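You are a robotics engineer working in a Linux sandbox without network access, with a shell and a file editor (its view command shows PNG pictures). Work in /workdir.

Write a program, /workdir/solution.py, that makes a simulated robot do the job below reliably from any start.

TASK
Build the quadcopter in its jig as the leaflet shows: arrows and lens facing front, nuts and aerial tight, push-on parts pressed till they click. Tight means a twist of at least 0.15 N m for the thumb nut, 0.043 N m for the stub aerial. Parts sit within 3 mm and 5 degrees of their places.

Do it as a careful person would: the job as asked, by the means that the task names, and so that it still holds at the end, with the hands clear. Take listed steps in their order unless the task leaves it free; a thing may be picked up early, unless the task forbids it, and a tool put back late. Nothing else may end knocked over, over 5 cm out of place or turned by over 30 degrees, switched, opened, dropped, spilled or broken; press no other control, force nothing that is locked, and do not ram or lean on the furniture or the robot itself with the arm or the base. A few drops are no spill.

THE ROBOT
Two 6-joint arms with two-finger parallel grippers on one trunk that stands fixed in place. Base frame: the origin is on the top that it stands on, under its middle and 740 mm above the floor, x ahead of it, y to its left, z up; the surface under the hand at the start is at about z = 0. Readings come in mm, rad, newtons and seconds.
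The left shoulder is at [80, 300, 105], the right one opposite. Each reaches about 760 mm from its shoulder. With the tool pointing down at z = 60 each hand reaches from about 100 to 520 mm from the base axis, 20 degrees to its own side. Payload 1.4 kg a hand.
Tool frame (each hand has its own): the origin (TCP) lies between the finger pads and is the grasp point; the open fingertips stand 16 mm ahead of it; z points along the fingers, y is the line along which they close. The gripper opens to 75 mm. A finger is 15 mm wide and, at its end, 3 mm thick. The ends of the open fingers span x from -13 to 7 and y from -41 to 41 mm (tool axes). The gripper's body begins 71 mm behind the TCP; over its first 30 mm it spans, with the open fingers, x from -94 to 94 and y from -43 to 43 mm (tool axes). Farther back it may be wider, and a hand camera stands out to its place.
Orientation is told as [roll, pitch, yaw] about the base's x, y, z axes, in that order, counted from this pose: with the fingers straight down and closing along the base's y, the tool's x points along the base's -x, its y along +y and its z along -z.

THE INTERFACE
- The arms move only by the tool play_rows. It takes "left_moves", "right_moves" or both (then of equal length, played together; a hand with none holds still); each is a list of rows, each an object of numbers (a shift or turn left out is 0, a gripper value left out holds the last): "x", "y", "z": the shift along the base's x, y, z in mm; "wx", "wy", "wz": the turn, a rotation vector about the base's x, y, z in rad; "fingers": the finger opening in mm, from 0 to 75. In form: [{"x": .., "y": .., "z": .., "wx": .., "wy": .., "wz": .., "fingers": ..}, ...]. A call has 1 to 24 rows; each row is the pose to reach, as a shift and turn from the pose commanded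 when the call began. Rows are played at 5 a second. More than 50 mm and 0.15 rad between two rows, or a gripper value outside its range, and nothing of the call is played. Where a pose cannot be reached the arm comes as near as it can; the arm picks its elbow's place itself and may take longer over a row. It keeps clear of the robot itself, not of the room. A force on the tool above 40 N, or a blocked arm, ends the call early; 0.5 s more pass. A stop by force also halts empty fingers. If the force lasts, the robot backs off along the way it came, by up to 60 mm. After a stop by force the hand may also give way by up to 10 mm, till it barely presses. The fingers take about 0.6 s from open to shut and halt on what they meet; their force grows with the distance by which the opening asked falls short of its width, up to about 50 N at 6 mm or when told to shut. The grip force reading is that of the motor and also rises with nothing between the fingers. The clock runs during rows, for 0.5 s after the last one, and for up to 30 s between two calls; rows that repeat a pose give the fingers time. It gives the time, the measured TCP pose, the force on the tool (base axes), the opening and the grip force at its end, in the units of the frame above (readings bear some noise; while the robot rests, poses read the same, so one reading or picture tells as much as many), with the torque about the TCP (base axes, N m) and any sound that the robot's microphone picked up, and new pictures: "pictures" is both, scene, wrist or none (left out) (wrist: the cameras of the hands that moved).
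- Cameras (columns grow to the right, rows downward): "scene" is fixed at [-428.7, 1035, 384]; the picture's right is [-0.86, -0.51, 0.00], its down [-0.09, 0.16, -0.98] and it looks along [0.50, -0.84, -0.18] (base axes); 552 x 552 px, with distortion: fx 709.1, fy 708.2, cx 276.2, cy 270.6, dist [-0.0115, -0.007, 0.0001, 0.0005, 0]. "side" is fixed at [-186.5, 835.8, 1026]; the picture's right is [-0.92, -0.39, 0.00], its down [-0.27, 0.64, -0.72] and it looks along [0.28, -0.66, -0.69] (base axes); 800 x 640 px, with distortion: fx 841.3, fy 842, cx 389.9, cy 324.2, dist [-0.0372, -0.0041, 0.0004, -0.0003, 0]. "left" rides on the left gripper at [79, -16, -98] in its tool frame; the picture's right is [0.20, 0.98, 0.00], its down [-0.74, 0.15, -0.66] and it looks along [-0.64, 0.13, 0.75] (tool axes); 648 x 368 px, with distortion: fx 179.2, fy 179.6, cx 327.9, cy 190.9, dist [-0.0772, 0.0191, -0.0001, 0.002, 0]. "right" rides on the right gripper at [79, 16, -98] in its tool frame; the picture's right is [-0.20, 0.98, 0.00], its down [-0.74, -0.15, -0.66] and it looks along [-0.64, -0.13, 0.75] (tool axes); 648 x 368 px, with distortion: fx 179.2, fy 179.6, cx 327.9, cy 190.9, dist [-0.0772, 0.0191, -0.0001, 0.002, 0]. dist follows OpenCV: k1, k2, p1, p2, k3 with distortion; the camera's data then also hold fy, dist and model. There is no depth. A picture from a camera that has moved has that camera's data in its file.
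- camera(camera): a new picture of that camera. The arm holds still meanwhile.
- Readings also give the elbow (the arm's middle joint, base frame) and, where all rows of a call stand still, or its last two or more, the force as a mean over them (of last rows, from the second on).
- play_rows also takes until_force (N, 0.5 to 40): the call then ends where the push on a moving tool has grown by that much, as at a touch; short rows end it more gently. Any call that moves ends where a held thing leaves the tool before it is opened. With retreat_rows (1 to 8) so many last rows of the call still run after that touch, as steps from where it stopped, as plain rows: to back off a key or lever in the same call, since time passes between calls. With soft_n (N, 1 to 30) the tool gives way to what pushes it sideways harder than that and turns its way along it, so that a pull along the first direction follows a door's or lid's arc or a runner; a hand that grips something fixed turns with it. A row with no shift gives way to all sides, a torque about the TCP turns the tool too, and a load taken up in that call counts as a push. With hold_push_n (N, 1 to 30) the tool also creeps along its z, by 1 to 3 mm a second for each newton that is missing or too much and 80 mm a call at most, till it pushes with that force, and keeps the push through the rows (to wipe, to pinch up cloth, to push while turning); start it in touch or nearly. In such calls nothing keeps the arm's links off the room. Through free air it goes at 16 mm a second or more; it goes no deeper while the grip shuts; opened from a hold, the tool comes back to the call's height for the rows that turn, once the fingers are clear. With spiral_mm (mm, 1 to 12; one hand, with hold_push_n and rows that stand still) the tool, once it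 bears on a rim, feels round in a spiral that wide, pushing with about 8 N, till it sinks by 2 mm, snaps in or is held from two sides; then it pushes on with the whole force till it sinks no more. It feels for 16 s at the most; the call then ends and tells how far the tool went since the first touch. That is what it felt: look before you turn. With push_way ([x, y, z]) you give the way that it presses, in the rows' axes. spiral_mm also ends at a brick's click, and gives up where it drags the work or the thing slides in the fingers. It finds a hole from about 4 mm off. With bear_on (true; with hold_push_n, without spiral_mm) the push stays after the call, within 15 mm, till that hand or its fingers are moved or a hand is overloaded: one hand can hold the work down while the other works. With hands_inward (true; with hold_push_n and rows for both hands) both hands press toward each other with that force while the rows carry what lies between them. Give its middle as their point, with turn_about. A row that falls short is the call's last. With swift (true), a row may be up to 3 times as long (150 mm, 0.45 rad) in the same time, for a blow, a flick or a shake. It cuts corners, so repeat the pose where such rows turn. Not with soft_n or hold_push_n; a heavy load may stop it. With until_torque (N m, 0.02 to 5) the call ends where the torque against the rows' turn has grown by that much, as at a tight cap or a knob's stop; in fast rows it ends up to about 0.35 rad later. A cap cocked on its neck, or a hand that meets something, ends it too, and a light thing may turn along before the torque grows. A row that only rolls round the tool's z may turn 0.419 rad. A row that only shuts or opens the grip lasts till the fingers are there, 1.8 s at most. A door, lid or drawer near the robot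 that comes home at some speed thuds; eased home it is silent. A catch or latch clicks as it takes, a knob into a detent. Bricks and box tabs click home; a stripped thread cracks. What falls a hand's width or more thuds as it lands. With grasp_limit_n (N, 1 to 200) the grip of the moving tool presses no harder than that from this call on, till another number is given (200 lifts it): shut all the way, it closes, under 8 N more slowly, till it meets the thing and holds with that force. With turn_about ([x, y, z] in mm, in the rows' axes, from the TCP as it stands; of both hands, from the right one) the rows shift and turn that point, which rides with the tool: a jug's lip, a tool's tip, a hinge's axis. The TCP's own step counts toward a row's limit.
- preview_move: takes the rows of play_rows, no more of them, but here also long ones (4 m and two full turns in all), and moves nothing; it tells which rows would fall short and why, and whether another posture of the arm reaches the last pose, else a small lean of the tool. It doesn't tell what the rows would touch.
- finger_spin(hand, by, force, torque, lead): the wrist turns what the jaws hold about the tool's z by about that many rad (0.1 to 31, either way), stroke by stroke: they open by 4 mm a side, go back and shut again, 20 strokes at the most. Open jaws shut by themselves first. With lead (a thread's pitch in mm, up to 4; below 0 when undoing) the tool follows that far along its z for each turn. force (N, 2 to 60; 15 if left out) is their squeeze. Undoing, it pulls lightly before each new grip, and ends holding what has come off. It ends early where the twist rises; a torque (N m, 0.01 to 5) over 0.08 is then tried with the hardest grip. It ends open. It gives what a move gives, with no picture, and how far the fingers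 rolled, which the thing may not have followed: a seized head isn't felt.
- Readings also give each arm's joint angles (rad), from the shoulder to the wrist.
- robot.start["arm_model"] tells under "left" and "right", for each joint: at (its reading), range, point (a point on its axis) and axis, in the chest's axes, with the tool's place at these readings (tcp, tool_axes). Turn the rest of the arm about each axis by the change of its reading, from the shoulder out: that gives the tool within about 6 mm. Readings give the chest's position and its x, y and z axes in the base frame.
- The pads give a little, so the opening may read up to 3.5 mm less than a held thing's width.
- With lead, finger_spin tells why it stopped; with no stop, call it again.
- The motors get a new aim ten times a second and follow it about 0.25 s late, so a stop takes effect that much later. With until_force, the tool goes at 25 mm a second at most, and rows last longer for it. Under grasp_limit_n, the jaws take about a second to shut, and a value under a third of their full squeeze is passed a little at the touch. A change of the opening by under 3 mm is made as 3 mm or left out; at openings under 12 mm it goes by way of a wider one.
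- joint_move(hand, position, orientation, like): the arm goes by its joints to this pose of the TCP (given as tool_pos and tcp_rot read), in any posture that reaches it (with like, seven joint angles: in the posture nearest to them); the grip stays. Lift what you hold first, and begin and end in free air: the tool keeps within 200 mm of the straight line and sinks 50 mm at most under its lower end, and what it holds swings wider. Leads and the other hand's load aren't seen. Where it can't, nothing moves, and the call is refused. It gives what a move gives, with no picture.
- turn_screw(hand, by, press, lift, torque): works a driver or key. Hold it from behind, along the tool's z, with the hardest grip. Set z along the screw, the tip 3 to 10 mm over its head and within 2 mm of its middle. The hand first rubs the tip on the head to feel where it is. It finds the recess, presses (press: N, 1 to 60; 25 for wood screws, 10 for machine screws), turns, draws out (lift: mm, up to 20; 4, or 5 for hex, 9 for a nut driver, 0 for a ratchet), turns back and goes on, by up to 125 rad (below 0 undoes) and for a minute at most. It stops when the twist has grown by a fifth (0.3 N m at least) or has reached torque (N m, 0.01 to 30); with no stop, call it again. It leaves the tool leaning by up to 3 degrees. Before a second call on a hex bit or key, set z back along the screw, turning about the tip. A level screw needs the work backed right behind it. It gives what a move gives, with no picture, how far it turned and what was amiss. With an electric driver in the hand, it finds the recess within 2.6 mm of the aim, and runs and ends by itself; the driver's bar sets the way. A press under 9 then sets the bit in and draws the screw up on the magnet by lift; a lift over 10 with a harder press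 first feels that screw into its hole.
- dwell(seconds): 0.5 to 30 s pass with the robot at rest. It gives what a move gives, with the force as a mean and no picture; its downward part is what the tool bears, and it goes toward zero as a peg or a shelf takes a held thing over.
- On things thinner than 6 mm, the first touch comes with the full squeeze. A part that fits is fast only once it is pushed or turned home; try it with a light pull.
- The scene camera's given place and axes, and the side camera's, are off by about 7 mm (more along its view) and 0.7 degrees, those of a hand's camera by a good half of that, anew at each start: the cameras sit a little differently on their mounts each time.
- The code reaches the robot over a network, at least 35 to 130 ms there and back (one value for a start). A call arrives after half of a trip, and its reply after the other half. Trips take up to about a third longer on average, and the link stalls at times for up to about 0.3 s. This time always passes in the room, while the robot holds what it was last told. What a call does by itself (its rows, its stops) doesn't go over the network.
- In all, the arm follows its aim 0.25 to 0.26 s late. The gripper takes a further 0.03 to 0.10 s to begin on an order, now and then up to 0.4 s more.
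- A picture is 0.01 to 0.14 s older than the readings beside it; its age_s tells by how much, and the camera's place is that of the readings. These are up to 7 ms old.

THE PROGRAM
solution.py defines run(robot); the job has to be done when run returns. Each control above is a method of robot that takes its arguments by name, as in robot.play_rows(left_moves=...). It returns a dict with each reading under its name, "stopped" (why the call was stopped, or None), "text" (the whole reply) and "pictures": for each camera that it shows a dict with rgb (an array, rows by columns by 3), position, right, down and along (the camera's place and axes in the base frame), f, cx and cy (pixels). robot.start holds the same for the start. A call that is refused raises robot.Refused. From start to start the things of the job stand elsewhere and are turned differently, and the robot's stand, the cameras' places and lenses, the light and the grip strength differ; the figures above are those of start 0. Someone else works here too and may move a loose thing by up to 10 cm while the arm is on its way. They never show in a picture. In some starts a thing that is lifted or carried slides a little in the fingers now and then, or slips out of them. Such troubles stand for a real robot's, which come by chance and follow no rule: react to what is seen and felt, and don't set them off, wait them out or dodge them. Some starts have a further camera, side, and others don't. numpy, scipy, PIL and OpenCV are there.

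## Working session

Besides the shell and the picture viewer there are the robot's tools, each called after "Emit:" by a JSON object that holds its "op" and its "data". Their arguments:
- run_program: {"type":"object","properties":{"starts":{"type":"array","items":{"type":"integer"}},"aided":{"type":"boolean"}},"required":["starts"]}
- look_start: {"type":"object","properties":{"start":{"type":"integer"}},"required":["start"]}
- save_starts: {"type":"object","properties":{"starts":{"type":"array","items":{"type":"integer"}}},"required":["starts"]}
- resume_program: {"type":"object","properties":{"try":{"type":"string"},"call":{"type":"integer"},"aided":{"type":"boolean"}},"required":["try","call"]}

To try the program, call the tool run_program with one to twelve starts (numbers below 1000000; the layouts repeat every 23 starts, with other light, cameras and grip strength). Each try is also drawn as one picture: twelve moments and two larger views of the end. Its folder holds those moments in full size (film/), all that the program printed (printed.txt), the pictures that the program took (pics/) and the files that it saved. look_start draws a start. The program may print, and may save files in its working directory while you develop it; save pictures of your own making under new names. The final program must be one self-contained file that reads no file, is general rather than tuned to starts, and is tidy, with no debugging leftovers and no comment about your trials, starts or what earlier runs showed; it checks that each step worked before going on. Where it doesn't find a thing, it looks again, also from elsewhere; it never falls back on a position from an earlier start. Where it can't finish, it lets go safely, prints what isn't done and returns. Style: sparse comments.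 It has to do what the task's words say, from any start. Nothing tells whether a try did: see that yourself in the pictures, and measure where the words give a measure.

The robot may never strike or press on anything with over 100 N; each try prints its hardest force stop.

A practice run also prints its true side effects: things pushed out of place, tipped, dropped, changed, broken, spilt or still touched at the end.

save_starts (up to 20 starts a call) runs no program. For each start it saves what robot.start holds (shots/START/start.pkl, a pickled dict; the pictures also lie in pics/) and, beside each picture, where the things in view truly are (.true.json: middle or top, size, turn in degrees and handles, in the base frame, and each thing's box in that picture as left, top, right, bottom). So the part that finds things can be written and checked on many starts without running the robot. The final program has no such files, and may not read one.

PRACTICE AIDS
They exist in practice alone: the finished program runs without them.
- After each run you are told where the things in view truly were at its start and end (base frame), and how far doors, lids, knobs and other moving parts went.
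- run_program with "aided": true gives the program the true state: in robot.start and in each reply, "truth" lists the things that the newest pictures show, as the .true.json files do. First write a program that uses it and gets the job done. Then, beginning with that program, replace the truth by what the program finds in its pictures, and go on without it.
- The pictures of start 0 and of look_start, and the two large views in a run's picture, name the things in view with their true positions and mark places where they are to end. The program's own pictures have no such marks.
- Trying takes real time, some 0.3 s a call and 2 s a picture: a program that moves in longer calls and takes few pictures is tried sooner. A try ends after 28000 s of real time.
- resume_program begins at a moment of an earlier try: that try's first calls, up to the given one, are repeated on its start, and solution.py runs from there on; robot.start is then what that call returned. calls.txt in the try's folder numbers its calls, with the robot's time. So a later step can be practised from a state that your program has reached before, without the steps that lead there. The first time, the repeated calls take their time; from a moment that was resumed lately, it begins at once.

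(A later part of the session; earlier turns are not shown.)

```bash
cd /workdir && cat src/b_vision.py
```

```text
# ---------------------------------------------------------------- shape models

class Solid:
    """A convex piece of a model. Its colour is that of an upward face when the table looks like TABLE."""

    def __init__(self, points, colour, trust=1.0):
        self.points = np.array(points, float)
        self.colour, self.trust = np.array(colour, float), trust

    def moved(self, T):
        return Solid(apply(T, self.points), self.colour, self.trust)


def box(x, y, z, colour, trust=1.0):
    return Solid(list(itertools.product(x, y, z)), colour, trust)


def slab(outline, z, colour, trust=1.0):
    return Solid([(x, y, h) for x, y in outline for h in z], colour, trust)


def lathe(profile, colour, at=(0, 0), trust=1.0, sides=None):
    """A convex body of revolution; profile lists (radius, height)."""
    widest = max(r for r, _ in profile)
    n = sides or (12 if widest < 4.2 else 20 if widest < 9.2 else 32)
    a = np.arange(n) * 2 * PI / n
    grow = 1 if sides else 1 + (PI / n) ** 2 / 3
    return Solid([(at[0] + r * grow * c, at[1] + r * grow * s, z) for r, z in profile
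                  for c, s in zip(np.cos(a), np.sin(a))], colour, trust)


def rod(r, z, colour, at=(0, 0), trust=1.0):
    return lathe([(r, z[0]), (r, z[1])], colour, at, trust)


def spot(r, z, colour, at=(0, 0), trust=1.0):
    return rod(r, (z - 0.06, z + 0.06), colour, at, trust)


def skin(solids, spacing):
    """Points over the surfaces of convex solids."""
    points = []
    for s in solids:
        for tri in s.points[ConvexHull(s.points).simplices]:
            n = int(norm(tri - tri[[1, 2, 0]]).max() / spacing * 2) + 1
            points += [np.array([(i, j, n - i - j) for i in range(n + 1) for j in range(n + 1 - i)]) / n @ tri]
    points = np.vstack(points)
    corners = np.vstack([s.points for s in solids if len(s.points) < 12] + [points[:1]])
    return np.vstack([corners, points[np.unique((points / spacing).round(), axis=0, return_index=True)[1]]])


class Model:
    """Solids, with sample points along their edges."""

    def __init__(self, solids, spacing=2.0):
        self.solids = solids
        self.corners = np.vstack([s.points for s in solids])
        self.planes, samples, base = [], [], 0
        for k, s in enumerate(solids):
            hull = ConvexHull(s.points)
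            eq = hull.equations
            self.planes.append(eq[np.unique(eq.round(5), axis=0, return_index=True)[1]])
            for f, (tri, around) in enumerate(zip(hull.simplices, hull.neighbors)):
                for c, g in enumerate(around):
                    i, j = tri[c - 1], tri[c - 2]
                    length = norm(s.points[i] - s.points[j])
                    if g < f or eq[f, :3] @ eq[g, :3] > 0.9999 or length < 0.5 or not s.trust:
                        continue
                    n = max(1, round(length / spacing))
                    samples += [(k, base + i, base + j, (m + 0.5) / n, length / n, *eq[f, :3], *eq[g, :3])
                                for m in range(n)]
            base += len(s.points)
        samples = np.array(samples).reshape(-1, 11)
        self.owner, self.first, self.second = samples[:, :3].astype(int).T
        self.share, self.length = samples[:, 3], samples[:, 4]
        self.face_a, self.face_b = samples[:, 5:8], samples[:, 8:]
        along = self.corners[self.second] - self.corners[self.first]
        self.points = self.corners[self.first] + along * self.share[:, None]
        self.along = unit(along)
        self.sharp = (self.face_a * self.face_b).sum(1) < 0.6
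        self.centres = np.array([(s.points.min(0) + s.points.max(0)) / 2 for s in solids])
        self.radii = np.array([norm(s.points - c).max() for s, c in zip(solids, self.centres)])
        self.colours = np.array([s.colour for s in solids])
        self.trust = np.array([s.trust for s in solids])

    def cast(self, eye, rays, depth):
        """For rays that meet the model nearer than depth (which is updated): the solid and its normal."""
        solid, normal = np.full(len(rays), -1), np.zeros((len(rays), 3))
        to = self.centres - eye
        near = (to ** 2).sum(1)[:, None] - np.maximum(to @ rays.T, 0) ** 2 < self.radii[:, None] ** 2
        for k in np.flatnonzero(near.any(1)):
            idx, eq = np.flatnonzero(near[k]), self.planes[k]
            slope = rays[idx] @ eq[:, :3].T + 1e-12
            t = -(eq[:, :3] @ eye + eq[:, 3]) / slope
            entry = np.where(slope < 0, t, -np.inf)
            face, t_in = entry.argmax(1), entry.max(1)
            hit = (t_in > 0) & (t_in < np.where(slope > 0, t, np.inf).min(1)) & (t_in < depth[idx])
            idx = idx[hit]
            depth[idx], solid[idx], normal[idx] = t_in[hit], k, eq[face[hit], :3]
        return solid, normal


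class Body:
    """A model at a pose. spread is None for a known pose, else the prior's 6 x 6 covariance."""

    def __init__(self, model, T, spread=None, tracked=True):
        self.model, self.T, self.spread, self.tracked = model, T, spread, tracked
        self.support = 0.0


def spread_of(shift, turn, R=np.eye(3)):
    """Covariance from standard deviations (mm, degrees) along the axes R."""
    S = np.zeros((6, 6))
    S[:3, :3] = R @ np.diag(np.ones(3) * np.square(shift)) @ R.T
    S[3:, 3:] = R @ np.diag(np.ones(3) * np.square(np.multiply(turn, DEG))) @ R.T
    return S


# ---------------------------------------------------------------- pictures

TABLE = np.array([135., 143., 160.])
UNSHADE = np.eye(3) - 0.65 * np.outer(unit(TABLE), unit(TABLE))
Layers = collections.namedtuple('Layers', 'image tones bare')


def tones(rgb):
    """Brightness and two colour ratios, on a logarithmic scale."""
    log = np.log(np.maximum(rgb, 0) + 12)
    return np.stack([log.mean(-1), log[..., 0] - log[..., 1], log[..., 2] - log[..., 1]], -1)


class Exposure:
    """A picture, with the gains by colour and by place that give the table its usual colour."""

    def __init__(self, raw, gain=1.0, light=np.ones((2, 2))):
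        self.raw, self.gain, self.light = raw, np.float32(gain), np.float32(light)


@functools.lru_cache(4)
def develop(exposure):
    image = exposure.raw * exposure.gain / cv2.resize(exposure.light, exposure.raw.shape[1::-1])[..., None]
    tone = tones(cv2.GaussianBlur(image, (0, 0), 0.7))
    d = tone - np.float32(tones(TABLE))
    unlike = (d[..., 0] / np.where(d[..., 0] > 0, 0.14, 0.2)) ** 2 + (norm(d[..., 1:]) / 0.04) ** 2
    return Layers(image, tone, np.float32(np.exp(-0.5 * unlike)))


class View:
    """A picture with its camera's pose T. riders are the models that move with the camera."""

    def __init__(self, picture, T):
        self.T, self.spread, self.riders = T, None, []
        self.focal = np.array([picture['f'], picture.get('fy', picture['f'])])
        self.centre = np.array([picture['cx'], picture['cy']])
        self.dist = np.array(picture.get('dist', np.zeros(5)), float)
        self.exposure = Exposure(np.array(picture['rgb'], np.uint8))
        self.size = np.array(self.exposure.raw.shape[1::-1])

    def layers(self):
        return develop(self.exposure)

    def pixels(self, local):
        z = np.maximum(local[..., 2], 1e-3)
        x, y = np.clip(local[..., 0] / z, -4, 4), np.clip(local[..., 1] / z, -4, 4)
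        k1, k2, p1, p2, k3 = self.dist
        r2 = x * x + y * y
        g = 1 + r2 * (k1 + r2 * (k2 + r2 * k3))
        return np.stack([x * g + 2 * p1 * x * y + p2 * (r2 + 2 * x * x),
                         y * g + 2 * p2 * x * y + p1 * (r2 + 2 * y * y)], -1) * self.focal + self.centre

    def project(self, points):
        return self.pixels((points - self.T[:3, 3]) @ self.T[:3, :3])

    def rays(self, uv):
        K = np.array([[self.focal[0], 0, self.centre[0]], [0, self.focal[1], self.centre[1]], [0, 0, 1]])
        flat = cv2.undistortPointsIter(np.array(uv, float).reshape(-1, 1, 2), K, self.dist, None, None,
                                       (cv2.TERM_CRITERIA_COUNT, 20, 0)).reshape(-1, 2)
        return unit(np.c_[flat, np.ones(len(flat))]) @ self.T[:3, :3].T

    def on_plane(self, uv, z):
        rays = self.rays(uv)
        return self.T[:3, 3] + rays * ((z - self.T[2, 3]) / np.minimum(rays[:, 2], -0.02))[:, None]

    def inside(self, uv, border=3):
        return ((uv > border) & (uv < self.size - 1 - border)).all(-1)

    def sample(self, uv, layer='image'):
        image = getattr(self.layers(), layer)
        flat = np.asarray(uv, np.float32).reshape(-1, 2)
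        grid = np.zeros((len(flat) // 512 + 1, 512, 2), np.float32)
        grid.reshape(-1, 2)[:len(flat)] = flat
        got = cv2.remap(image, grid, None, cv2.INTER_LINEAR, borderMode=cv2.BORDER_REPLICATE)
        return got.reshape(-1, *image.shape[2:])[:len(flat)].reshape(*uv.shape[:-1], *image.shape[2:])

    def with_riders(self, bodies):
        return bodies + [Body(m, self.T @ T, tracked=False) for m, T in self.riders]

    def trace(self, bodies, rays):
        """Per ray: the body and solid that it meets (-1: none), the distance and the expected colour."""
        depth = np.full(len(rays), 1e5)
        which, solid = np.full(len(rays), -1), np.full(len(rays), -1)
        colour = np.tile(TABLE, (len(rays), 1))
        for b, body in enumerate(bodies):
            R = body.T[:3, :3]
            s, normal = body.model.cast((self.T[:3, 3] - body.T[:3, 3]) @ R, rays @ R, depth)
            hit = s >= 0
            which[hit], solid[hit] = b, s[hit]
            shade = 0.58 + 0.42 * np.maximum(normal[hit] @ R[2], -0.3)
            colour[hit] = body.model.colours[s[hit]] * shade[:, None]
        return which, solid, depth, colour


class Edges:
    """The edge points of the tracked bodies that a view should show."""

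    def __init__(self, view, bodies):
        eye, found = view.T[:3, 3], []
        for b, body in enumerate(bodies):
            if not body.tracked:
                continue
            m = body.model
            to_eye = (eye - body.T[:3, 3]) @ body.T[:3, :3] - m.points
            a, c = (to_eye * m.face_a).sum(1) > 0, (to_eye * m.face_b).sum(1) > 0
            idx = np.flatnonzero((a != c) | (a & m.sharp))
            found.append(np.c_[np.full(len(idx), b), idx, m.owner[idx], m.points[idx], apply(body.T, m.points[idx]),
                               m.along[idx] @ body.T[:3, :3].T, m.length[idx], m.trust[m.owner[idx]]])
        rows = np.vstack(found)
        rows = rows[view.inside(view.project(rows[:, 6:9]), 4)]
        body, index, owner = rows[:, :3].astype(int).T
        world, along = rows[:, 6:9], rows[:, 9:12]
        uv = view.project(world)
        tangent = (view.project(world + 0.1 * along) - uv) * 10
        normal = unit(tangent) @ np.array([[0., 1.], [-1., 0.]])
        distance = norm(world - eye)
        side = unit(np.cross(world - eye, along))
        side *= np.sign(((view.project(world + 0.1 * side) - uv) * normal).sum(1))[:, None]
        side *= 0.7 * distance[:, None] / view.focal[0]
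        rays = unit(np.vstack([world - side, world + side]) - eye)
        which, solid, depth, colour = (a.reshape(2, len(uv), *a.shape[1:])
                                       for a in view.trace(view.with_riders(bodies), rays))
        own = (which == body) & (solid == owner)
        covered = ~own & (depth < distance - 2.5)
        change = colour[1] - colour[0]
        keep = own.any(0) & ~covered.any(0) & (norm(change) > 22)
        self.body, self.index, self.local = body[keep], index[keep], rows[keep, 3:6]
        self.uv, self.normal, self.change = uv[keep], normal[keep], change[keep]
        self.sides, self.behind = colour[:, keep], which[:, keep]
        self.weight = (np.minimum(norm(tangent) * rows[:, 12], 4) / 3 * rows[:, 13])[keep]

    def response(self, view, uv):
        """How much the picture looks like each edge at the given pixels (n, k, 2): 0 to about 1."""
        n = self.normal[:, None]
        t = n @ np.array([[0., -0.6], [0.6, 0.]])
        before = (view.sample(uv - n + t) + view.sample(uv - n - t)) / 2
        after = (view.sample(uv + n + t) + view.sample(uv + n - t)) / 2
        step, change = (after - before) @ UNSHADE, self.change @ UNSHADE
        rise = (step * unit(change)[:, None]).sum(-1)
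        match = np.maximum(rise, 0) / (norm(step) + 1)
        return rise, match ** 2 * np.tanh(np.maximum(rise, 0) / (0.3 * norm(change)[:, None] + 2.5))

    def search(self, view, reach):
        """Finds each edge along its normal, within reach pixels."""
        offsets = np.arange(-reach - 0.5, reach + 0.6, 0.5)
        rise, score = self.response(view, self.uv[:, None] + offsets[:, None] * self.normal[:, None])
        peak = (rise[:, 1:-1] >= rise[:, :-2]) & (rise[:, 1:-1] > rise[:, 2:])
        k = (score[:, 1:-1] * peak * np.exp(-0.7 * (offsets[1:-1] / reach) ** 2)).argmax(1)
        n = np.arange(len(k))
        lo, mid, hi = rise[n, k], rise[n, k + 1], rise[n, k + 2]
        self.offset = offsets[k + 1] + 0.25 * np.clip((hi - lo) / np.maximum(2 * mid - lo - hi, 1e-3), -1, 1)
        self.score = score[n, k + 1] * peak[n, k]
        self.seen = self.uv + self.offset[:, None] * self.normal

    def best_shift(self, view, reach, mask=None):
        """The shift of the whole outline in the picture that suits it best."""
        mask = np.ones(len(self.uv), bool) if mask is None else mask
        steps = np.arange(-reach, reach + 0.1, 1.0 if reach < 9 else 1.5)
        shifts = np.array(list(itertools.product(steps, steps)))
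        some = self.subset(np.flatnonzero(mask)[::max(1, mask.sum() // 350)])
        total = some.weight @ some.response(view, some.uv[:, None] + shifts)[1] / max(some.weight.sum(), 1e-6)
        k = (total * np.exp(-0.15 * (norm(shifts) / reach) ** 2)).argmax()
        return shifts[k], total[k]

    def subset(self, idx):
        part = object.__new__(Edges)
        part.uv, part.normal, part.change, part.weight = (self.uv[idx], self.normal[idx], self.change[idx],
                                                          self.weight[idx])
        return part

    def residuals(self, view, bodies):
        """Edge distances in pixels, with the world points and the distances' slopes by them."""
        Ts = np.array([b.T for b in bodies])[self.body]
        world = np.einsum('nij,nj->ni', Ts[:, :3, :3], self.local) + Ts[:, :3, 3]
        uv = view.project(world[:, None] + np.vstack([np.zeros(3), 0.05 * np.eye(3)]))
        slope = ((uv[:, 1:] - uv[:, :1]) * self.normal[:, None]).sum(-1) / 0.05
        return ((self.seen - uv[:, 0]) * self.normal).sum(1), world, slope


EDGE_NOISE = 1.0


def fit(views, bodies, reaches=(5, 3, 2), coarse=0):
    """Moves the views and bodies that have a spread until the models' edges lie on the pictures' edges.

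    Leaves in each body the share of its outline that was found (support) and its length in pixels (extent),
    and in each free item its covariance (doubt).
    """
    free = [item for item in views + bodies if item.spread is not None]
    slot = {id(item): slice(6 * k, 6 * k + 6) for k, item in enumerate(free)}
    priors = [(item.T, np.linalg.inv(item.spread)) for item in free]
    H = np.eye(6 * len(free))
    for stage, reach in enumerate(((0,) if coarse else ()) + tuple(reaches)):
        edges = [Edges(view, bodies) for view in views]
        for view, e in zip(views, edges):
            if not reach:
                e.seen, e.score = e.uv.copy(), np.ones(len(e.uv))
                for b in np.unique(e.body):
                    if view.spread is not None or bodies[b].spread is not None:
                        e.seen[e.body == b] += e.best_shift(view, coarse, e.body == b)[0]
            elif len(e.uv):
                e.search(view, reach)
            else:
                e.seen, e.score = e.uv, np.zeros(0)
        for it in range(4 if free else 0):
            H, g = np.zeros((6 * len(free),) * 2), np.zeros(6 * len(free))
            for item, (T0, info) in zip(free, priors):
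                s = slot[id(item)]
                H[s, s] += info
                g[s] += info @ gap_between(T0, item.T)
            for view, e in zip(views, edges):
                r, world, slope = e.residuals(view, bodies)
                J = np.zeros((len(r), len(g)))
                if view.spread is not None:
                    J[:, slot[id(view)]] = -np.c_[slope, np.cross(world - view.T[:3, 3], slope)]
                for b, body in enumerate(bodies):
                    if body.spread is not None:
                        m = e.body == b
                        J[m, slot[id(body)]] = np.c_[slope[m], np.cross(world[m] - body.T[:3, 3], slope[m])]
                soft = max(reach * (0.6, 0.4, 0.3, 0.25)[it], 0.5) if reach else 30
                w = e.weight * e.score / (1 + (r / soft) ** 2) ** 2 / EDGE_NOISE ** 2
                if not reach:
                    w *= 0.1
                H += J.T @ (J * w[:, None])
                g += J.T @ (w * r)
            step = np.linalg.solve(H, g)
            for item in free:
                item.T = nudged(item.T, step[slot[id(item)]])
    doubt = np.linalg.inv(H)
    for item in free:
        item.doubt = doubt[slot[id(item)], slot[id(item)]]
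    found, extent = np.zeros(len(bodies)), np.zeros(len(bodies))
    for view, e in zip(views, edges):
        e.miss = e.residuals(view, bodies)[0]
        np.add.at(found, e.body, e.weight * np.minimum(e.score * 1.5, 1) * np.exp(-0.5 * (e.miss / 0.8) ** 2))
        np.add.at(extent, e.body, e.weight)
    for body, f, n in zip(bodies, found, extent):
        body.support, body.extent = f / max(n, 1e-6), 3 * n
    return edges
```

```bash
cd /workdir && cat src/c_models.py src/f_find.py
```

```text
# ---------------------------------------------------------------- the things, in mm, as they sit in the finished quadcopter

GREY, BLACK, STEEL, WHITE = (178, 175, 170), (62, 62, 64), (190, 190, 190), (205, 205, 208)
MOSS, BRASS, HOLE, COAL = (68, 84, 74), (170, 135, 60), (25, 25, 28), (52, 52, 56)
RED, SAGE, COPPER, GREEN = (175, 52, 47), (85, 105, 97), (120, 75, 45), (55, 97, 70)
BLUE, YELLOW, SLATE = (48, 76, 135), (205, 155, 58), (88, 91, 99)
TEAL, ORANGE = (46, 135, 153), (215, 95, 42)
DECK, STUD, MAST = 30.0, 33.9, 59.8
CORNERS = [(1, 1), (1, -1), (-1, -1), (-1, 1)]


def rounded(x, y, z, r, colour):
    cuts = [(0, r, r), (r, 0, r), (r, r, 0), (0.42 * r,) * 3, (0.3 * r, 0.3 * r, r), (0.3 * r, r, 0.3 * r),
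            (r, 0.3 * r, 0.3 * r)]
    return Solid([p for a, b, c in cuts for p in itertools.product((a - x, x - a), (b - y, y - b), (c, z - c))], colour)


def rim(x, y, wall, z, colour):
    inner = (x[0] + wall, x[1] - wall)
    return [box((x[0], inner[0]), (-y, y), z, colour), box((inner[1], x[1]), (-y, y), z, colour),
            box(inner, (-y, wall - y), z, colour), box(inner, (y - wall, y), z, colour)]


def arrow(base, tip, width, z):
    return slab([(base, -width), (base, width), (tip, 0)], (z, z + 0.2), WHITE)


def plate_solids():
    z = (DECK - 3, DECK)
    solids = [box((-43.5, 43.5), (-43.5, 43.5), z, BLACK), arrow(6.9, -9.5, 7.7, DECK),
              box((-77.3, -43.5), (-15.7, 15.7), z, BLACK), box((43.5, 89.2), (-32.2, 32.2), z, BLACK),
              box((-11.75, 11.75), (-69.4, -43.5), z, BLACK), box((-11.75, 11.75), (43.5, 69.4), z, BLACK),
              rod(4.6, (DECK, 36.4), BRASS, (0, -MAST)), rod(2.7, (36.4, 42.2), BRASS, (0, -MAST)),
              rod(2.9, (DECK, 40), STEEL, (0, MAST))]
    solids += rim((-76.1, -49.3), 14.38, 3, (DECK, 35.2), YELLOW) + rim((50.5, 87.15), 31.57, 2.9, (DECK, 37.9), MOSS)
    for a, b in CORNERS:
        solids += [rod(2.25, (DECK, 50.8), STEEL, (STUD * a, STUD * b)), rod(1.46, (DECK, 34.7), STEEL, (20.9 * a, 20.9 * b))]
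    return solids


def stand_solids():
    solids = [box((-97, 97), (-97, 97), (0, 8), GREY)]
    for a, b in CORNERS:
        solids += [rod(10.7, (8, DECK), GREY, (79.7 * a, 79.7 * b)), rod(10, (8, 12), HOLE, (STUD * a, STUD * b), 0.3),
                   rod(5.4, (12, DECK - 3), HOLE, (STUD * a, STUD * b), 0.3)]
    return solids


def finger_solids(gap):
    solids = []
    for s in (-1, 1):
        tip = [(6.2, 0.2, 15.8), (6.2, 2.8, 15.8), (-5.8, 0.2, 15.8), (-5.8, 2.8, 15.8)]
        knee = [(6.3, 0.2, -11.4), (6.3, 7.6, -11.4), (-27, 0.2, -11.4), (-27, 3, -11.4)]
        root = [(6.1, 0.2, -44.7), (6.1, 21.6, -44.7), (-43, 0.2, -27), (-63, 0.2, -42), (-63, 15, -42)]
        solids += [Solid([(x, s * (gap / 2 + y), z) for x, y, z in piece], BLACK) for piece in (tip + knee, knee + root)]
        solids.append(box((-94, 9), (s * (gap / 2 + 0.2), s * (gap / 2 + 30)), (-70, -42.5), BLACK, 0))
    return solids + [box((-94, 12), (-50, 50), (-160, -62), BLACK, 0)]


@functools.lru_cache(64)
def gripper_model(gap):
    return Model(finger_solids(gap), 1.5)


def arm_solids():
    wires = [box((-50, -11), (y - 0.9, y + 0.9), (4.2, 5), colour, 0.2)
             for y, colour in ((1.9, (160, 135, 65)), (0, COAL), (-1.9, (140, 68, 58)))]
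    return [box((-89.2, -8), (-8.1, 8.1), (0, 4.2), SAGE), rod(12.4, (0, 4.21), SAGE), rod(10, (4.2, 8.5), COPPER),
            lathe([(11.7, 8.5), (11.7, 18.6), (7.7, 20.8)], COAL), rod(1.66, (20.8, 27.8), STEEL),
            spot(2.94, 4.2, HOLE, (-65.05, 0)), spot(2.37, 4.2, HOLE, (-83.44, 0))] + wires


def board_solids():
    solids = [box((-43, 43), (-43, 43), (0, 2.5), GREEN), box((-13.5, 13.5), (-13.5, 13.5), (2.5, 13.2), (150, 150, 153)),
              arrow(-30.3, -41.9, 5.4, 2.5), box((32, 41), (-9.1, 9.1), (2.5, 4), YELLOW)]
    for s in (-1, 1):
        solids += [rod(1.66, (13.2, 18.8), BRASS, (0, 10 * s))] + [spot(3, 2.5, HOLE, (x, 34 * s)) for x in (-34, 34)]
        solids += [box((x - 3.07, x + 3.07), (29.4 * s, 37.4 * s), (2.5, 3), COAL) for x in (-12, 0, 12)]
    return solids


def controller_solids():
    return [box((-16, 16), (-16, 16), (0, 8.55), BLUE), arrow(-0.3, -12.2, 5.6, 8.55),
            box((6.1, 13.85), (-5.9, 5.9), (8.55, 9.4), COAL)] + [spot(2.2, 8.55, HOLE, (0, y)) for y in (-10, 10)]


def propeller_solids(colour, twist):
    a = np.arange(24) * PI / 12
    outline = np.c_[21.2 * np.cos(a), 7.55 * np.sin(a), 0 * a]
    blade = Solid(np.vstack([outline, 0.7 * outline[::2] + 0.8 * UP, 0.7 * outline[::2] - 0.8 * UP]), colour)
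    return [lathe([(6, 0), (6, 13), (0.8, 17)], colour)] + [
        blade.moved(pose(R=rz(turn)) @ pose((22.7, 0, 4.6), rx(twist))) for turn in (0, PI)]


class Kind:
    """A kind of part. fold counts the turns about z after which it looks the same; 0 is for round things."""

    def __init__(self, name, solids, key, fold=1, count=1, lies=False):
        self.name, self.model, self.key, self.fold, self.count = name, Model(solids, 1.5), key, fold, count
        hulls = [ConvexHull(s.points) for s in solids]
        self.middle = np.average(self.model.centres, 0, [h.volume for h in hulls])
        keyed = (self.model.colours == key).all(1)
        self.key_middle = self.model.centres[keyed].mean(0)
        self.key_area = sum(h.area / 4 for h, k in zip(hulls, keyed) if k)
        self.radius = norm(self.model.corners - self.middle).max()
        self.skin = skin(solids, 7)
        self.rests = self.stable_poses()
        self.usual = [k for k, T in enumerate(self.rests) if k == 0 or lies and abs(T[2, 2]) < 0.5]

    def stable_poses(self):
        """The ways it can lie on a table, upright first, with its middle over the origin."""
        hull, ups = ConvexHull(self.model.corners), [UP]
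        heights = -hull.equations @ np.r_[self.middle, 1]
        for k in np.argsort(heights):
            up = -hull.equations[k, :3]
            if (hull.equations @ np.r_[self.middle - up * heights[k], 1]).max() < 1e-3:
                up = up if self.fold else np.array([np.hypot(*up[:2]), 0, up[2]])
                twins = [up, up * [-1, -1, 1]] if self.fold == 2 else [up]
                if max(u @ t for u in ups for t in twins) < 0.85:
                    ups.append(up)
        poses = []
        for up in ups:
            R = rot(unit(np.cross(up, UP) + [0, 1e-7, 0]) * np.arccos(np.clip(up[2], -1, 1)))
            poses.append(pose([*(-R @ self.middle)[:2], -(self.model.corners @ R[2]).min()], R))
        return poses


PLATE, STAND = Model(plate_solids(), 1.5), Model(stand_solids(), 1.5)
JIG = Kind('jig', stand_solids() + plate_solids(), YELLOW)
ARM = Kind('motor arm', arm_solids(), COAL, count=4)
BOARD = Kind('power board', board_solids(), GREEN)
NUT = Kind('thumb nut', [rod(6.7, (0, 9.5), RED), rod(12.5, (9.5, 19), RED), spot(2.5, 19, HOLE), spot(2.5, 0.06, HOLE)],
           RED, 0, 4)
CONTROLLER = Kind('flight controller', controller_solids(), BLUE)
DOME = Kind('dome cover', [lathe([(27.5, 0), (27.5, 25.6), (24, 33.9), (14, 38.5), (4, 40)], YELLOW)], YELLOW, 0)
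BATTERY = Kind('battery', [rounded(14.35, 28, 25.5, 2.5, SLATE), box((-14.6, 14.6), (-8.8, 8.8), (5, 25.7), YELLOW)],
               YELLOW, 2)
NOSE = Kind('nose camera', [rounded(9.9, 10.95, 24, 1.5, WHITE),
                            rod(6.75, (9.9, 16.9), COAL).moved(pose((0, 0, 15.2), ry(-PI / 2)))], WHITE)
PUCK = Kind('positioning puck', [rod(8.65, (0, 12.2), COAL), rod(6.6, (12.2, 24), COAL),
                                 lathe([(12.1, 24), (12.9, 25), (12.9, 32), (10.9, 34)], WHITE)], WHITE, 0, lies=True)
AERIAL = Kind('stub aerial', [rod(7.14, (0, 9.2), BRASS), lathe([(6.92, 9.2), (6.12, 40.5), (4.3, 42)], COAL),
                              spot(3.1, 0.05, HOLE)], COAL, 0, lies=True)
TEAL_PROP = Kind('teal propeller', propeller_solids(TEAL, 0.3), TEAL, 2, 2)
ORANGE_PROP = Kind('orange propeller', propeller_solids(ORANGE, -0.3), ORANGE, 2, 2)
KINDS = [BOARD, DOME, BATTERY, TEAL_PROP, ORANGE_PROP, CONTROLLER, NUT, PUCK, NOSE, ARM, AERIAL]


# ---------------------------------------------------------------- finding things in a picture

def likeness(seen, wanted, slack=0.33):
    """How well (0 to 1) tones match, allowing for shade and sheen."""
    d, depth = seen - wanted, norm(wanted[..., 1:])
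    way = unit(wanted[..., 1:] + 1e-6)
    along, across = (d[..., 1:] * way).sum(-1), d[..., 1] * way[..., 1] - d[..., 2] * way[..., 0]
    return np.exp(-0.5 * ((d[..., 0] / slack) ** 2 + (along / (0.05 + 0.3 * depth)) ** 2
                          + (across / (0.05 + 0.13 * depth)) ** 2))


def grid(lo, hi, step):
    return np.stack(np.meshgrid(np.arange(lo[0], hi[0], step), np.arange(lo[1], hi[1], step)), -1)


def reduced(view, shape):
    return cv2.resize(np.float32(view.exposure.raw), shape[::-1], interpolation=cv2.INTER_AREA)


def even_out(view, on_table, table_colour):
    """Scales the picture so that the table has its usual colour everywhere; on_table marks every fourth pixel."""
    d = tones(reduced(view, on_table.shape)) - tones(table_colour)
    plain = on_table & (norm(d[..., 1:]) < 0.06) & (abs(d[..., 0]) < 0.6)
    usual = np.median(d[plain, 0]) if plain.sum() > 100 else 0
    shade = cv2.medianBlur(np.uint8(128 + 200 * np.where(plain, d[..., 0], usual)), 25)
    view.exposure = Exposure(view.exposure.raw, TABLE / table_colour, np.exp(cv2.blur(np.float32(shade), (9, 9)) / 200 - 0.64))


def blots(view, colour, mask=True):
    """Patches of a colour within the mask: middle and area in pixels."""
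    colour, layers = np.array(colour, float), view.layers()
    shades = colour, 0.68 * colour, 0.6 * colour + 0.3 * colour.mean()
    like = np.max([likeness(layers.tones, np.float32(tones(shade))) for shade in shades], 0)
    found = np.uint8((like * (1 - layers.bare) > 0.45) & mask)
    found = cv2.morphologyEx(found, cv2.MORPH_CLOSE, np.ones((3, 3)))
    _, _, stats, middles = cv2.connectedComponentsWithStats(found)
    return [(m, a) for m, a in zip(middles[1:], stats[1:, cv2.CC_STAT_AREA]) if a >= 12]


class Look:
    """What a body would look like in a view, on a thinned-out set of pixels."""

    def __init__(self, view, body, pixels=500, others=()):
        uv = view.project(apply(body.T, body.model.corners))
        lo, hi = np.clip(uv.min(0) - 3, -60, view.size), np.clip(uv.max(0) + 4, 1, view.size + 60)
        step = max(1.0, np.sqrt(np.prod(np.maximum(hi - lo, 1)) / pixels))
        uv = grid(lo, np.maximum(hi, lo + 1), step)
        which, solid, depth, colour = view.trace([body, *others], view.rays(uv))
        own = (which == 0).reshape(uv.shape[:2])
        self.whole = (view.trace([body], view.rays(uv))[0] == 0).sum() if others else own.sum()
        self.uv, self.colour = uv[own], colour[which == 0]
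        self.area = (step * depth[which == 0].mean() / view.focal[0]) ** 2 if own.any() else 0.0

    def scores(self, view, shifts, glares=()):
        """Per shift and pixel: 1 where the picture shows the body, below 0 where it shows bare table."""
        uv, wanted = self.uv + shifts[:, None], tones(self.colour)
        tone, bare, vivid = view.sample(uv, 'tones'), view.sample(uv, 'bare'), norm(wanted[:, 1:]) > 0.3
        like = np.max([likeness(tone, wanted)] + [0.8 * vivid * likeness(tone, tones(np.minimum(self.colour + glare, 255)), 0.2)
                                                  for glare in glares], 0)
        return (like * (1 - bare) - (1 - like) * (0.1 + 0.6 * bare)) * view.inside(uv, 0)


def resting(kind, rest, at, turn):
    return pose([at[0], at[1], 0], rz(turn)) @ kind.rests[rest]


def guesses(view, kind, rest, middle, reach):
    """Poses in which a part would account for a patch of colour, the likeliest first."""
    T = kind.rests[rest]
    key = apply(T, kind.key_middle)
    at = view.on_plane(middle, key[2])[0]
    span = 2 * PI / (kind.fold or 1) if rest == 0 else 2 * PI
    turns = [0] if not kind.fold and abs(T[2, 2]) > 0.9 else np.arange(0, span - 0.01, 5 * DEG if kind.radius > 40 else 15 * DEG)
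    shifts = grid((-reach, -reach), (reach + 0.1, reach + 0.1), reach / 3).reshape(-1, 2)
    found = []
    for turn in turns:
        body = Body(kind.model, resting(kind, rest, at - rz(turn) @ key, turn))
        look = Look(view, body)
        if len(look.uv) > 5:
            total = look.scores(view, shifts).sum(1) * look.area
            found.append((total.max(), turn, shifted(body.T, view.on_plane(middle + shifts[total.argmax()], key[2])[0] - at)))
    kept = []
    for total, turn, T in sorted(found, key=lambda f: -f[0]):
        if total > 0.8 * max(f[0] for f in found) and all(abs(wrap(turn - t, span)) > 0.7 for t, _ in kept):
            kept.append((turn, T))
    return [T for _, T in kept[:4]]


class Part(Body):
    """state is loose, held or fitted; rest tells in which of its kind's ways a loose part lies."""

    def __init__(self, kind, T, rest=0):
        super().__init__(kind.model, T)
        self.kind, self.rest, self.state = kind, rest, 'loose'

    def middle(self):
        return apply(self.T, self.kind.middle)

    def looks_right(self):
        return self.shown > 0.5 and self.match > 0.1 and self.support > 0.45 and self.support + self.match > 0.85

    def seems_there(self):
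        """A milder test, for a part that is expected and lies in the gripper's shadow."""
        return self.match > -0.15 and self.support + max(self.match, 0) > 0.42

    def is_gone(self):
        """Whether much bare table shows in its place. Glare alone does not make it so."""
        return self.match < -0.22 and self.support < 0.45


def backdrop(bodies, around, within=170):
    return [Body(b.model, b.T, tracked=False) for b in bodies if norm(b.T[:3, 3] - around) < within]


def refit(view, part, others, shift=4, coarse=0, turn=8):
    """A loose part as this view has it, judged."""
    seen = Part(part.kind, part.T, part.rest)
    seen.spread = spread_of((shift, shift, 0.02), (0.02, 0.02, turn))
    others = backdrop(others, part.T[:3, 3])
    fit([view], [seen, *others], (4, 2.5, 1.5), coarse)
    judge(view, seen, others)
    return seen


def explain(view, middle, area, kinds, others, any_rest=False):
    """The part that best accounts for a patch of colour, or None."""
    found = []
    for kind in kinds:
        scale = view.focal[0] / norm(view.on_plane(middle, 10)[0] - view.T[:3, 3])
        if 0.2 < area / scale ** 2 / kind.key_area < 4.5:
            for rest in range(len(kind.rests)) if any_rest else kind.usual:
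                found += [refit(view, Part(kind, T, rest), others)
                          for T in guesses(view, kind, rest, middle, max(3, 0.3 * scale * kind.radius))]
    return max(found, key=lambda part: part.merit, default=None)


def judge(view, body, others=()):
    """Leaves in the body the share of its area that looks right (match) and that area in square mm (merit)."""
    look = Look(view, body, 2500, view.with_riders(list(others)))
    scores = look.scores(view, np.zeros((1, 2)), (50, 100))[0]
    body.match = scores.mean() if len(scores) > 5 else 0.0
    body.shown = len(scores) and view.inside(look.uv, 0).mean() * len(scores) / look.whole
    body.merit = scores.sum() * look.area * (0.3 + body.support)


def find_jig(view):
    """The jig in a view whose pose is only roughly known, or None."""
    best = None
    for middle, area in blots(view, YELLOW):
        at = view.on_plane(middle, DECK)[0]
        if not 40 < area * (norm(at - view.T[:3, 3]) / view.focal[0]) ** 2 < 1500 or norm((at[:2] - [300, 0]) / [170, 220]) > 1:
            continue
        for T in guesses(view, JIG, 0, middle, 9):
            rough = Body(JIG.model, T)
            judge(view, rough)
            for farther in (0, -0.07, 0.07) if rough.match > 0.1 else ():
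                body = Body(JIG.model, shifted(T, farther * (at - view.T[:3, 3])), spread_of(15, 4))
                fit([view], [body], (10, 7, 5, 4, 3, 2))
                if body.extent > 500 and body.support > (best.support if best else 0.45):
                    best = body
    return best
```

```bash
cd /workdir && cat runs/035_start55/log.txt | cut -c1-220 | head -30; ls runs/035_start55 runs/035_start55/pics | head -40; grep -B8 "RES nose camera tilt no" runs/035_*/log.txt | cut -c1-220 | head -60
```

```text
missing []
## step 0 call 72 t 196 cpu 39 rss 266
== nose camera left True 0.3
hover #0 sup 0.04 ext 157 match -0.24 shown 1.00 [ 1.7  0.7  0.  -0.   0.   0.1] gap 36.0 F [0.5 0.  0.4]
fault the nose camera is not where it was
Traceback (most recent call last):
  File "solution.py", line 2438, in run
    try: trials(job,get(job,step),methods,rng)
                    ~~~^^^^^^^^^^
  File "solution.py", line 2389, in get
    part,leg=job.choose(step); print('==',step.kind.name,leg.hand.side,leg.last,round(leg.cost,1))
             ~~~~~~~~~~^^^^^^
  File "solution.py", line 2182, in choose
    raise GiveUp(f'no {step.kind.name} is {"within reach" if plans else "to be found"}')
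sol.GiveUp: no nose camera is within reach
END t 215 cpu 43 rss 266
runs/035_start55:
calls.txt
ck_72_s0.pkl
film
film.png
log.txt
notes.pkl
pics
plays.pkl
printed.txt
solution.py
views.pkl

runs/035_start55/pics:
000_left.json
000_left.png
000_right.json
000_right.png
000_scene.json
000_scene.png
000_side.json
000_side.png
005_left.json
005_left.png
009_left.json
009_left.png
012_left.json
012_left.png
016_left.json
016_left.png
020_left.json
020_left.png
023_left.json
023_left.png
027_left.json
027_left.png
030_left.json
030_left.png
032_right.json
032_right.png
runs/035_start49/log.txt-RES nose camera (7,4) direct [-1.1 -0.7  0. ] t 315.3
runs/035_start49/log.txt-jig #14 sup 0.50 ext 806 [ 0.2  0.5 -0.2  0.  -0.1 -0.1] [ 0.5 -0.3 -0.   0.   0.   0.2]
runs/035_start49/log.txt-held #15 sup 0.77 ext 158 match 0.41 shown 0.98 [ 0. -0.  0.  0. -0.  0.] [0.97 0.86] slid 0.0
runs/035_start49/log.txt- corner (1, 1) 0.2
runs/035_start49/log.txt- tilt [0.14 1.11 1.49 0.   0.   0.  ] gap 21.1 F [ 1.2 -1.2  2.8]
runs/035_start49/log.txt- tilt [-2.8 -1.7  1.6 -0.3  0.4  0.1] gap 21.1 F [ 0.4 -0.7  1.7]
runs/035_start49/log.txt- tilt [-0.5  0.   3.  -0.4  0.2  0.1] gap 21.1 F [ 1.9 -2.1  2.2]
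runs/035_start49/log.txt-lowered [-0.1  3.2  3.4  0.1 -0.1 -0.1] gap 21.1 F [-0.3  1.7  2.9] TRUE [[269.0, 24.0, 46.0], -90.0, 0]
runs/035_start49/log.txt:RES nose camera tilt no [-0.5  1.2  0. ] t 326.9
--
runs/035_start51/log.txt- stirred [ 0.5 -4.   4.5 -1.3 -1.   0.1] gap 21.3 F [ 1.6 -2.   0.7] TRUE [[317.0, -85.0, 47.0], -90.0, 2]
runs/035_start51/log.txt-lowered [-0.3 -3.9  3.9 -0.9 -0.6  0. ] gap 21.3 F [ 0.1 -1.2  1.7] TRUE [[317.0, -84.0, 47.0], -90.0, 1]
runs/035_start51/log.txt-RES nose camera (7,4) no [-1.2 -0.4  0. ] t 230.9
runs/035_start51/log.txt- corner (1, 1) 0.2
runs/035_start51/log.txt- tilt [-0.  -0.3 -0.8 -0.1  0.  -0.1] gap 21.3 F [ 0.8 -0.7  0.3]
runs/035_start51/log.txt- tilt [-3.4 -1.8 -0.3 -0.4  0.4 -0.1] gap 21.3 F [ 0.  -1.1 -1.8]
runs/035_start51/log.txt- tilt [ 1.9  1.8  2.9 -0.3 -0.1  0.1] gap 21.3 F [-0.9  1.6  0. ]
runs/035_start51/log.txt-lowered [ 3.5  2.9  3.5  0.1 -0.4 -0. ] gap 21.3 F [0.6 1.2 2.6] TRUE [[322.0, -77.0, 47.0], -90.0, 1]
runs/035_start51/log.txt:RES nose camera tilt no [1.  0.8 0. ] t 241.3
--
runs/035_start56/log.txt-RES nose camera (7,4) no [0.7 1.1 0. ] t 281.3
runs/035_start56/log.txt-jig #10 sup 0.57 ext 984 [ 1.2  0.1  0.4 -0.  -0.1  0.1] [ 0.2  0.  -0.   0.   0.   0.1]
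runs/035_start56/log.txt-held #11 sup 0.61 ext 167 match 0.31 shown 0.97 [-0.1 -0.  -0.1  0.  -0.   0. ] [0.76 0.64] slid 0.0
runs/035_start56/log.txt- corner (1, 1) 0.2
runs/035_start56/log.txt- tilt [-0.2  0.6  0.9 -0.   0.3 -0.2] gap 21.1 F [ 0.2 -0.4 -1. ]
runs/035_start56/log.txt- tilt [-2.  -1.1  0.5 -0.1  0.2 -0.1] gap 21.1 F [ 1.  -3.2  1.5]
runs/035_start56/log.txt- tilt [ 1.4  0.3  3.8 -0.2 -0.2  0. ] gap 21.1 F [ 1.7 -1.9  0.7]
runs/035_start56/log.txt-lowered [ 2.8  1.5  4.  -0.1 -0.5  0.1] gap 21.1 F [ 0.4 -0.7  4.6] TRUE [[321.0, -78.0, 46.0], -90.0, 1]
runs/035_start56/log.txt:RES nose camera tilt no [ 0.6 -1.1  0. ] t 291.5
--
runs/035_start68/log.txt- stirred [-1.6 -3.2  4.2 -0.8 -1.1  0.1] gap 21.2 F [ 1.2 -1.9  2.6] TRUE [[317.0, -82.0, 47.0], -90.0, 2]
runs/035_start68/log.txt-lowered [ 0.1 -2.6  3.7 -0.6 -0.5 -0.2] gap 21.2 F [-0.5  1.   0. ] TRUE [[317.0, -83.0, 47.0], -90.0, 2]
runs/035_start68/log.txt-RES nose camera (7,4) no [1.2 0.4 0. ] t 208.2
runs/035_start68/log.txt- corner (1, 1) 0.2
runs/035_start68/log.txt- tilt [ 0.5  0.4  0.2  0.1 -0.4  0.2] gap 21.2 F [ 2.5 -2.1  0.5]
runs/035_start68/log.txt- tilt [ 0.8 -0.4  2.8 -0.3 -0.1 -0.1] gap 21.2 F [ 1.8 -3.2  0.3]
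runs/035_start68/log.txt- tilt [ 1.7 -0.3  2.6 -0.4 -0.1 -0.1] gap 21.2 F [-0.1  0.4  0.9]
runs/035_start68/log.txt-lowered [ 4.6  2.4  3.8 -0.2 -0.8  0.3] gap 21.2 F [ 1.7 -0.8  3.6] TRUE [[322.0, -77.0, 47.0], -90.0, 1]
runs/035_start68/log.txt:RES nose camera tilt no [0.9 0.9 0. ] t 218.6
```

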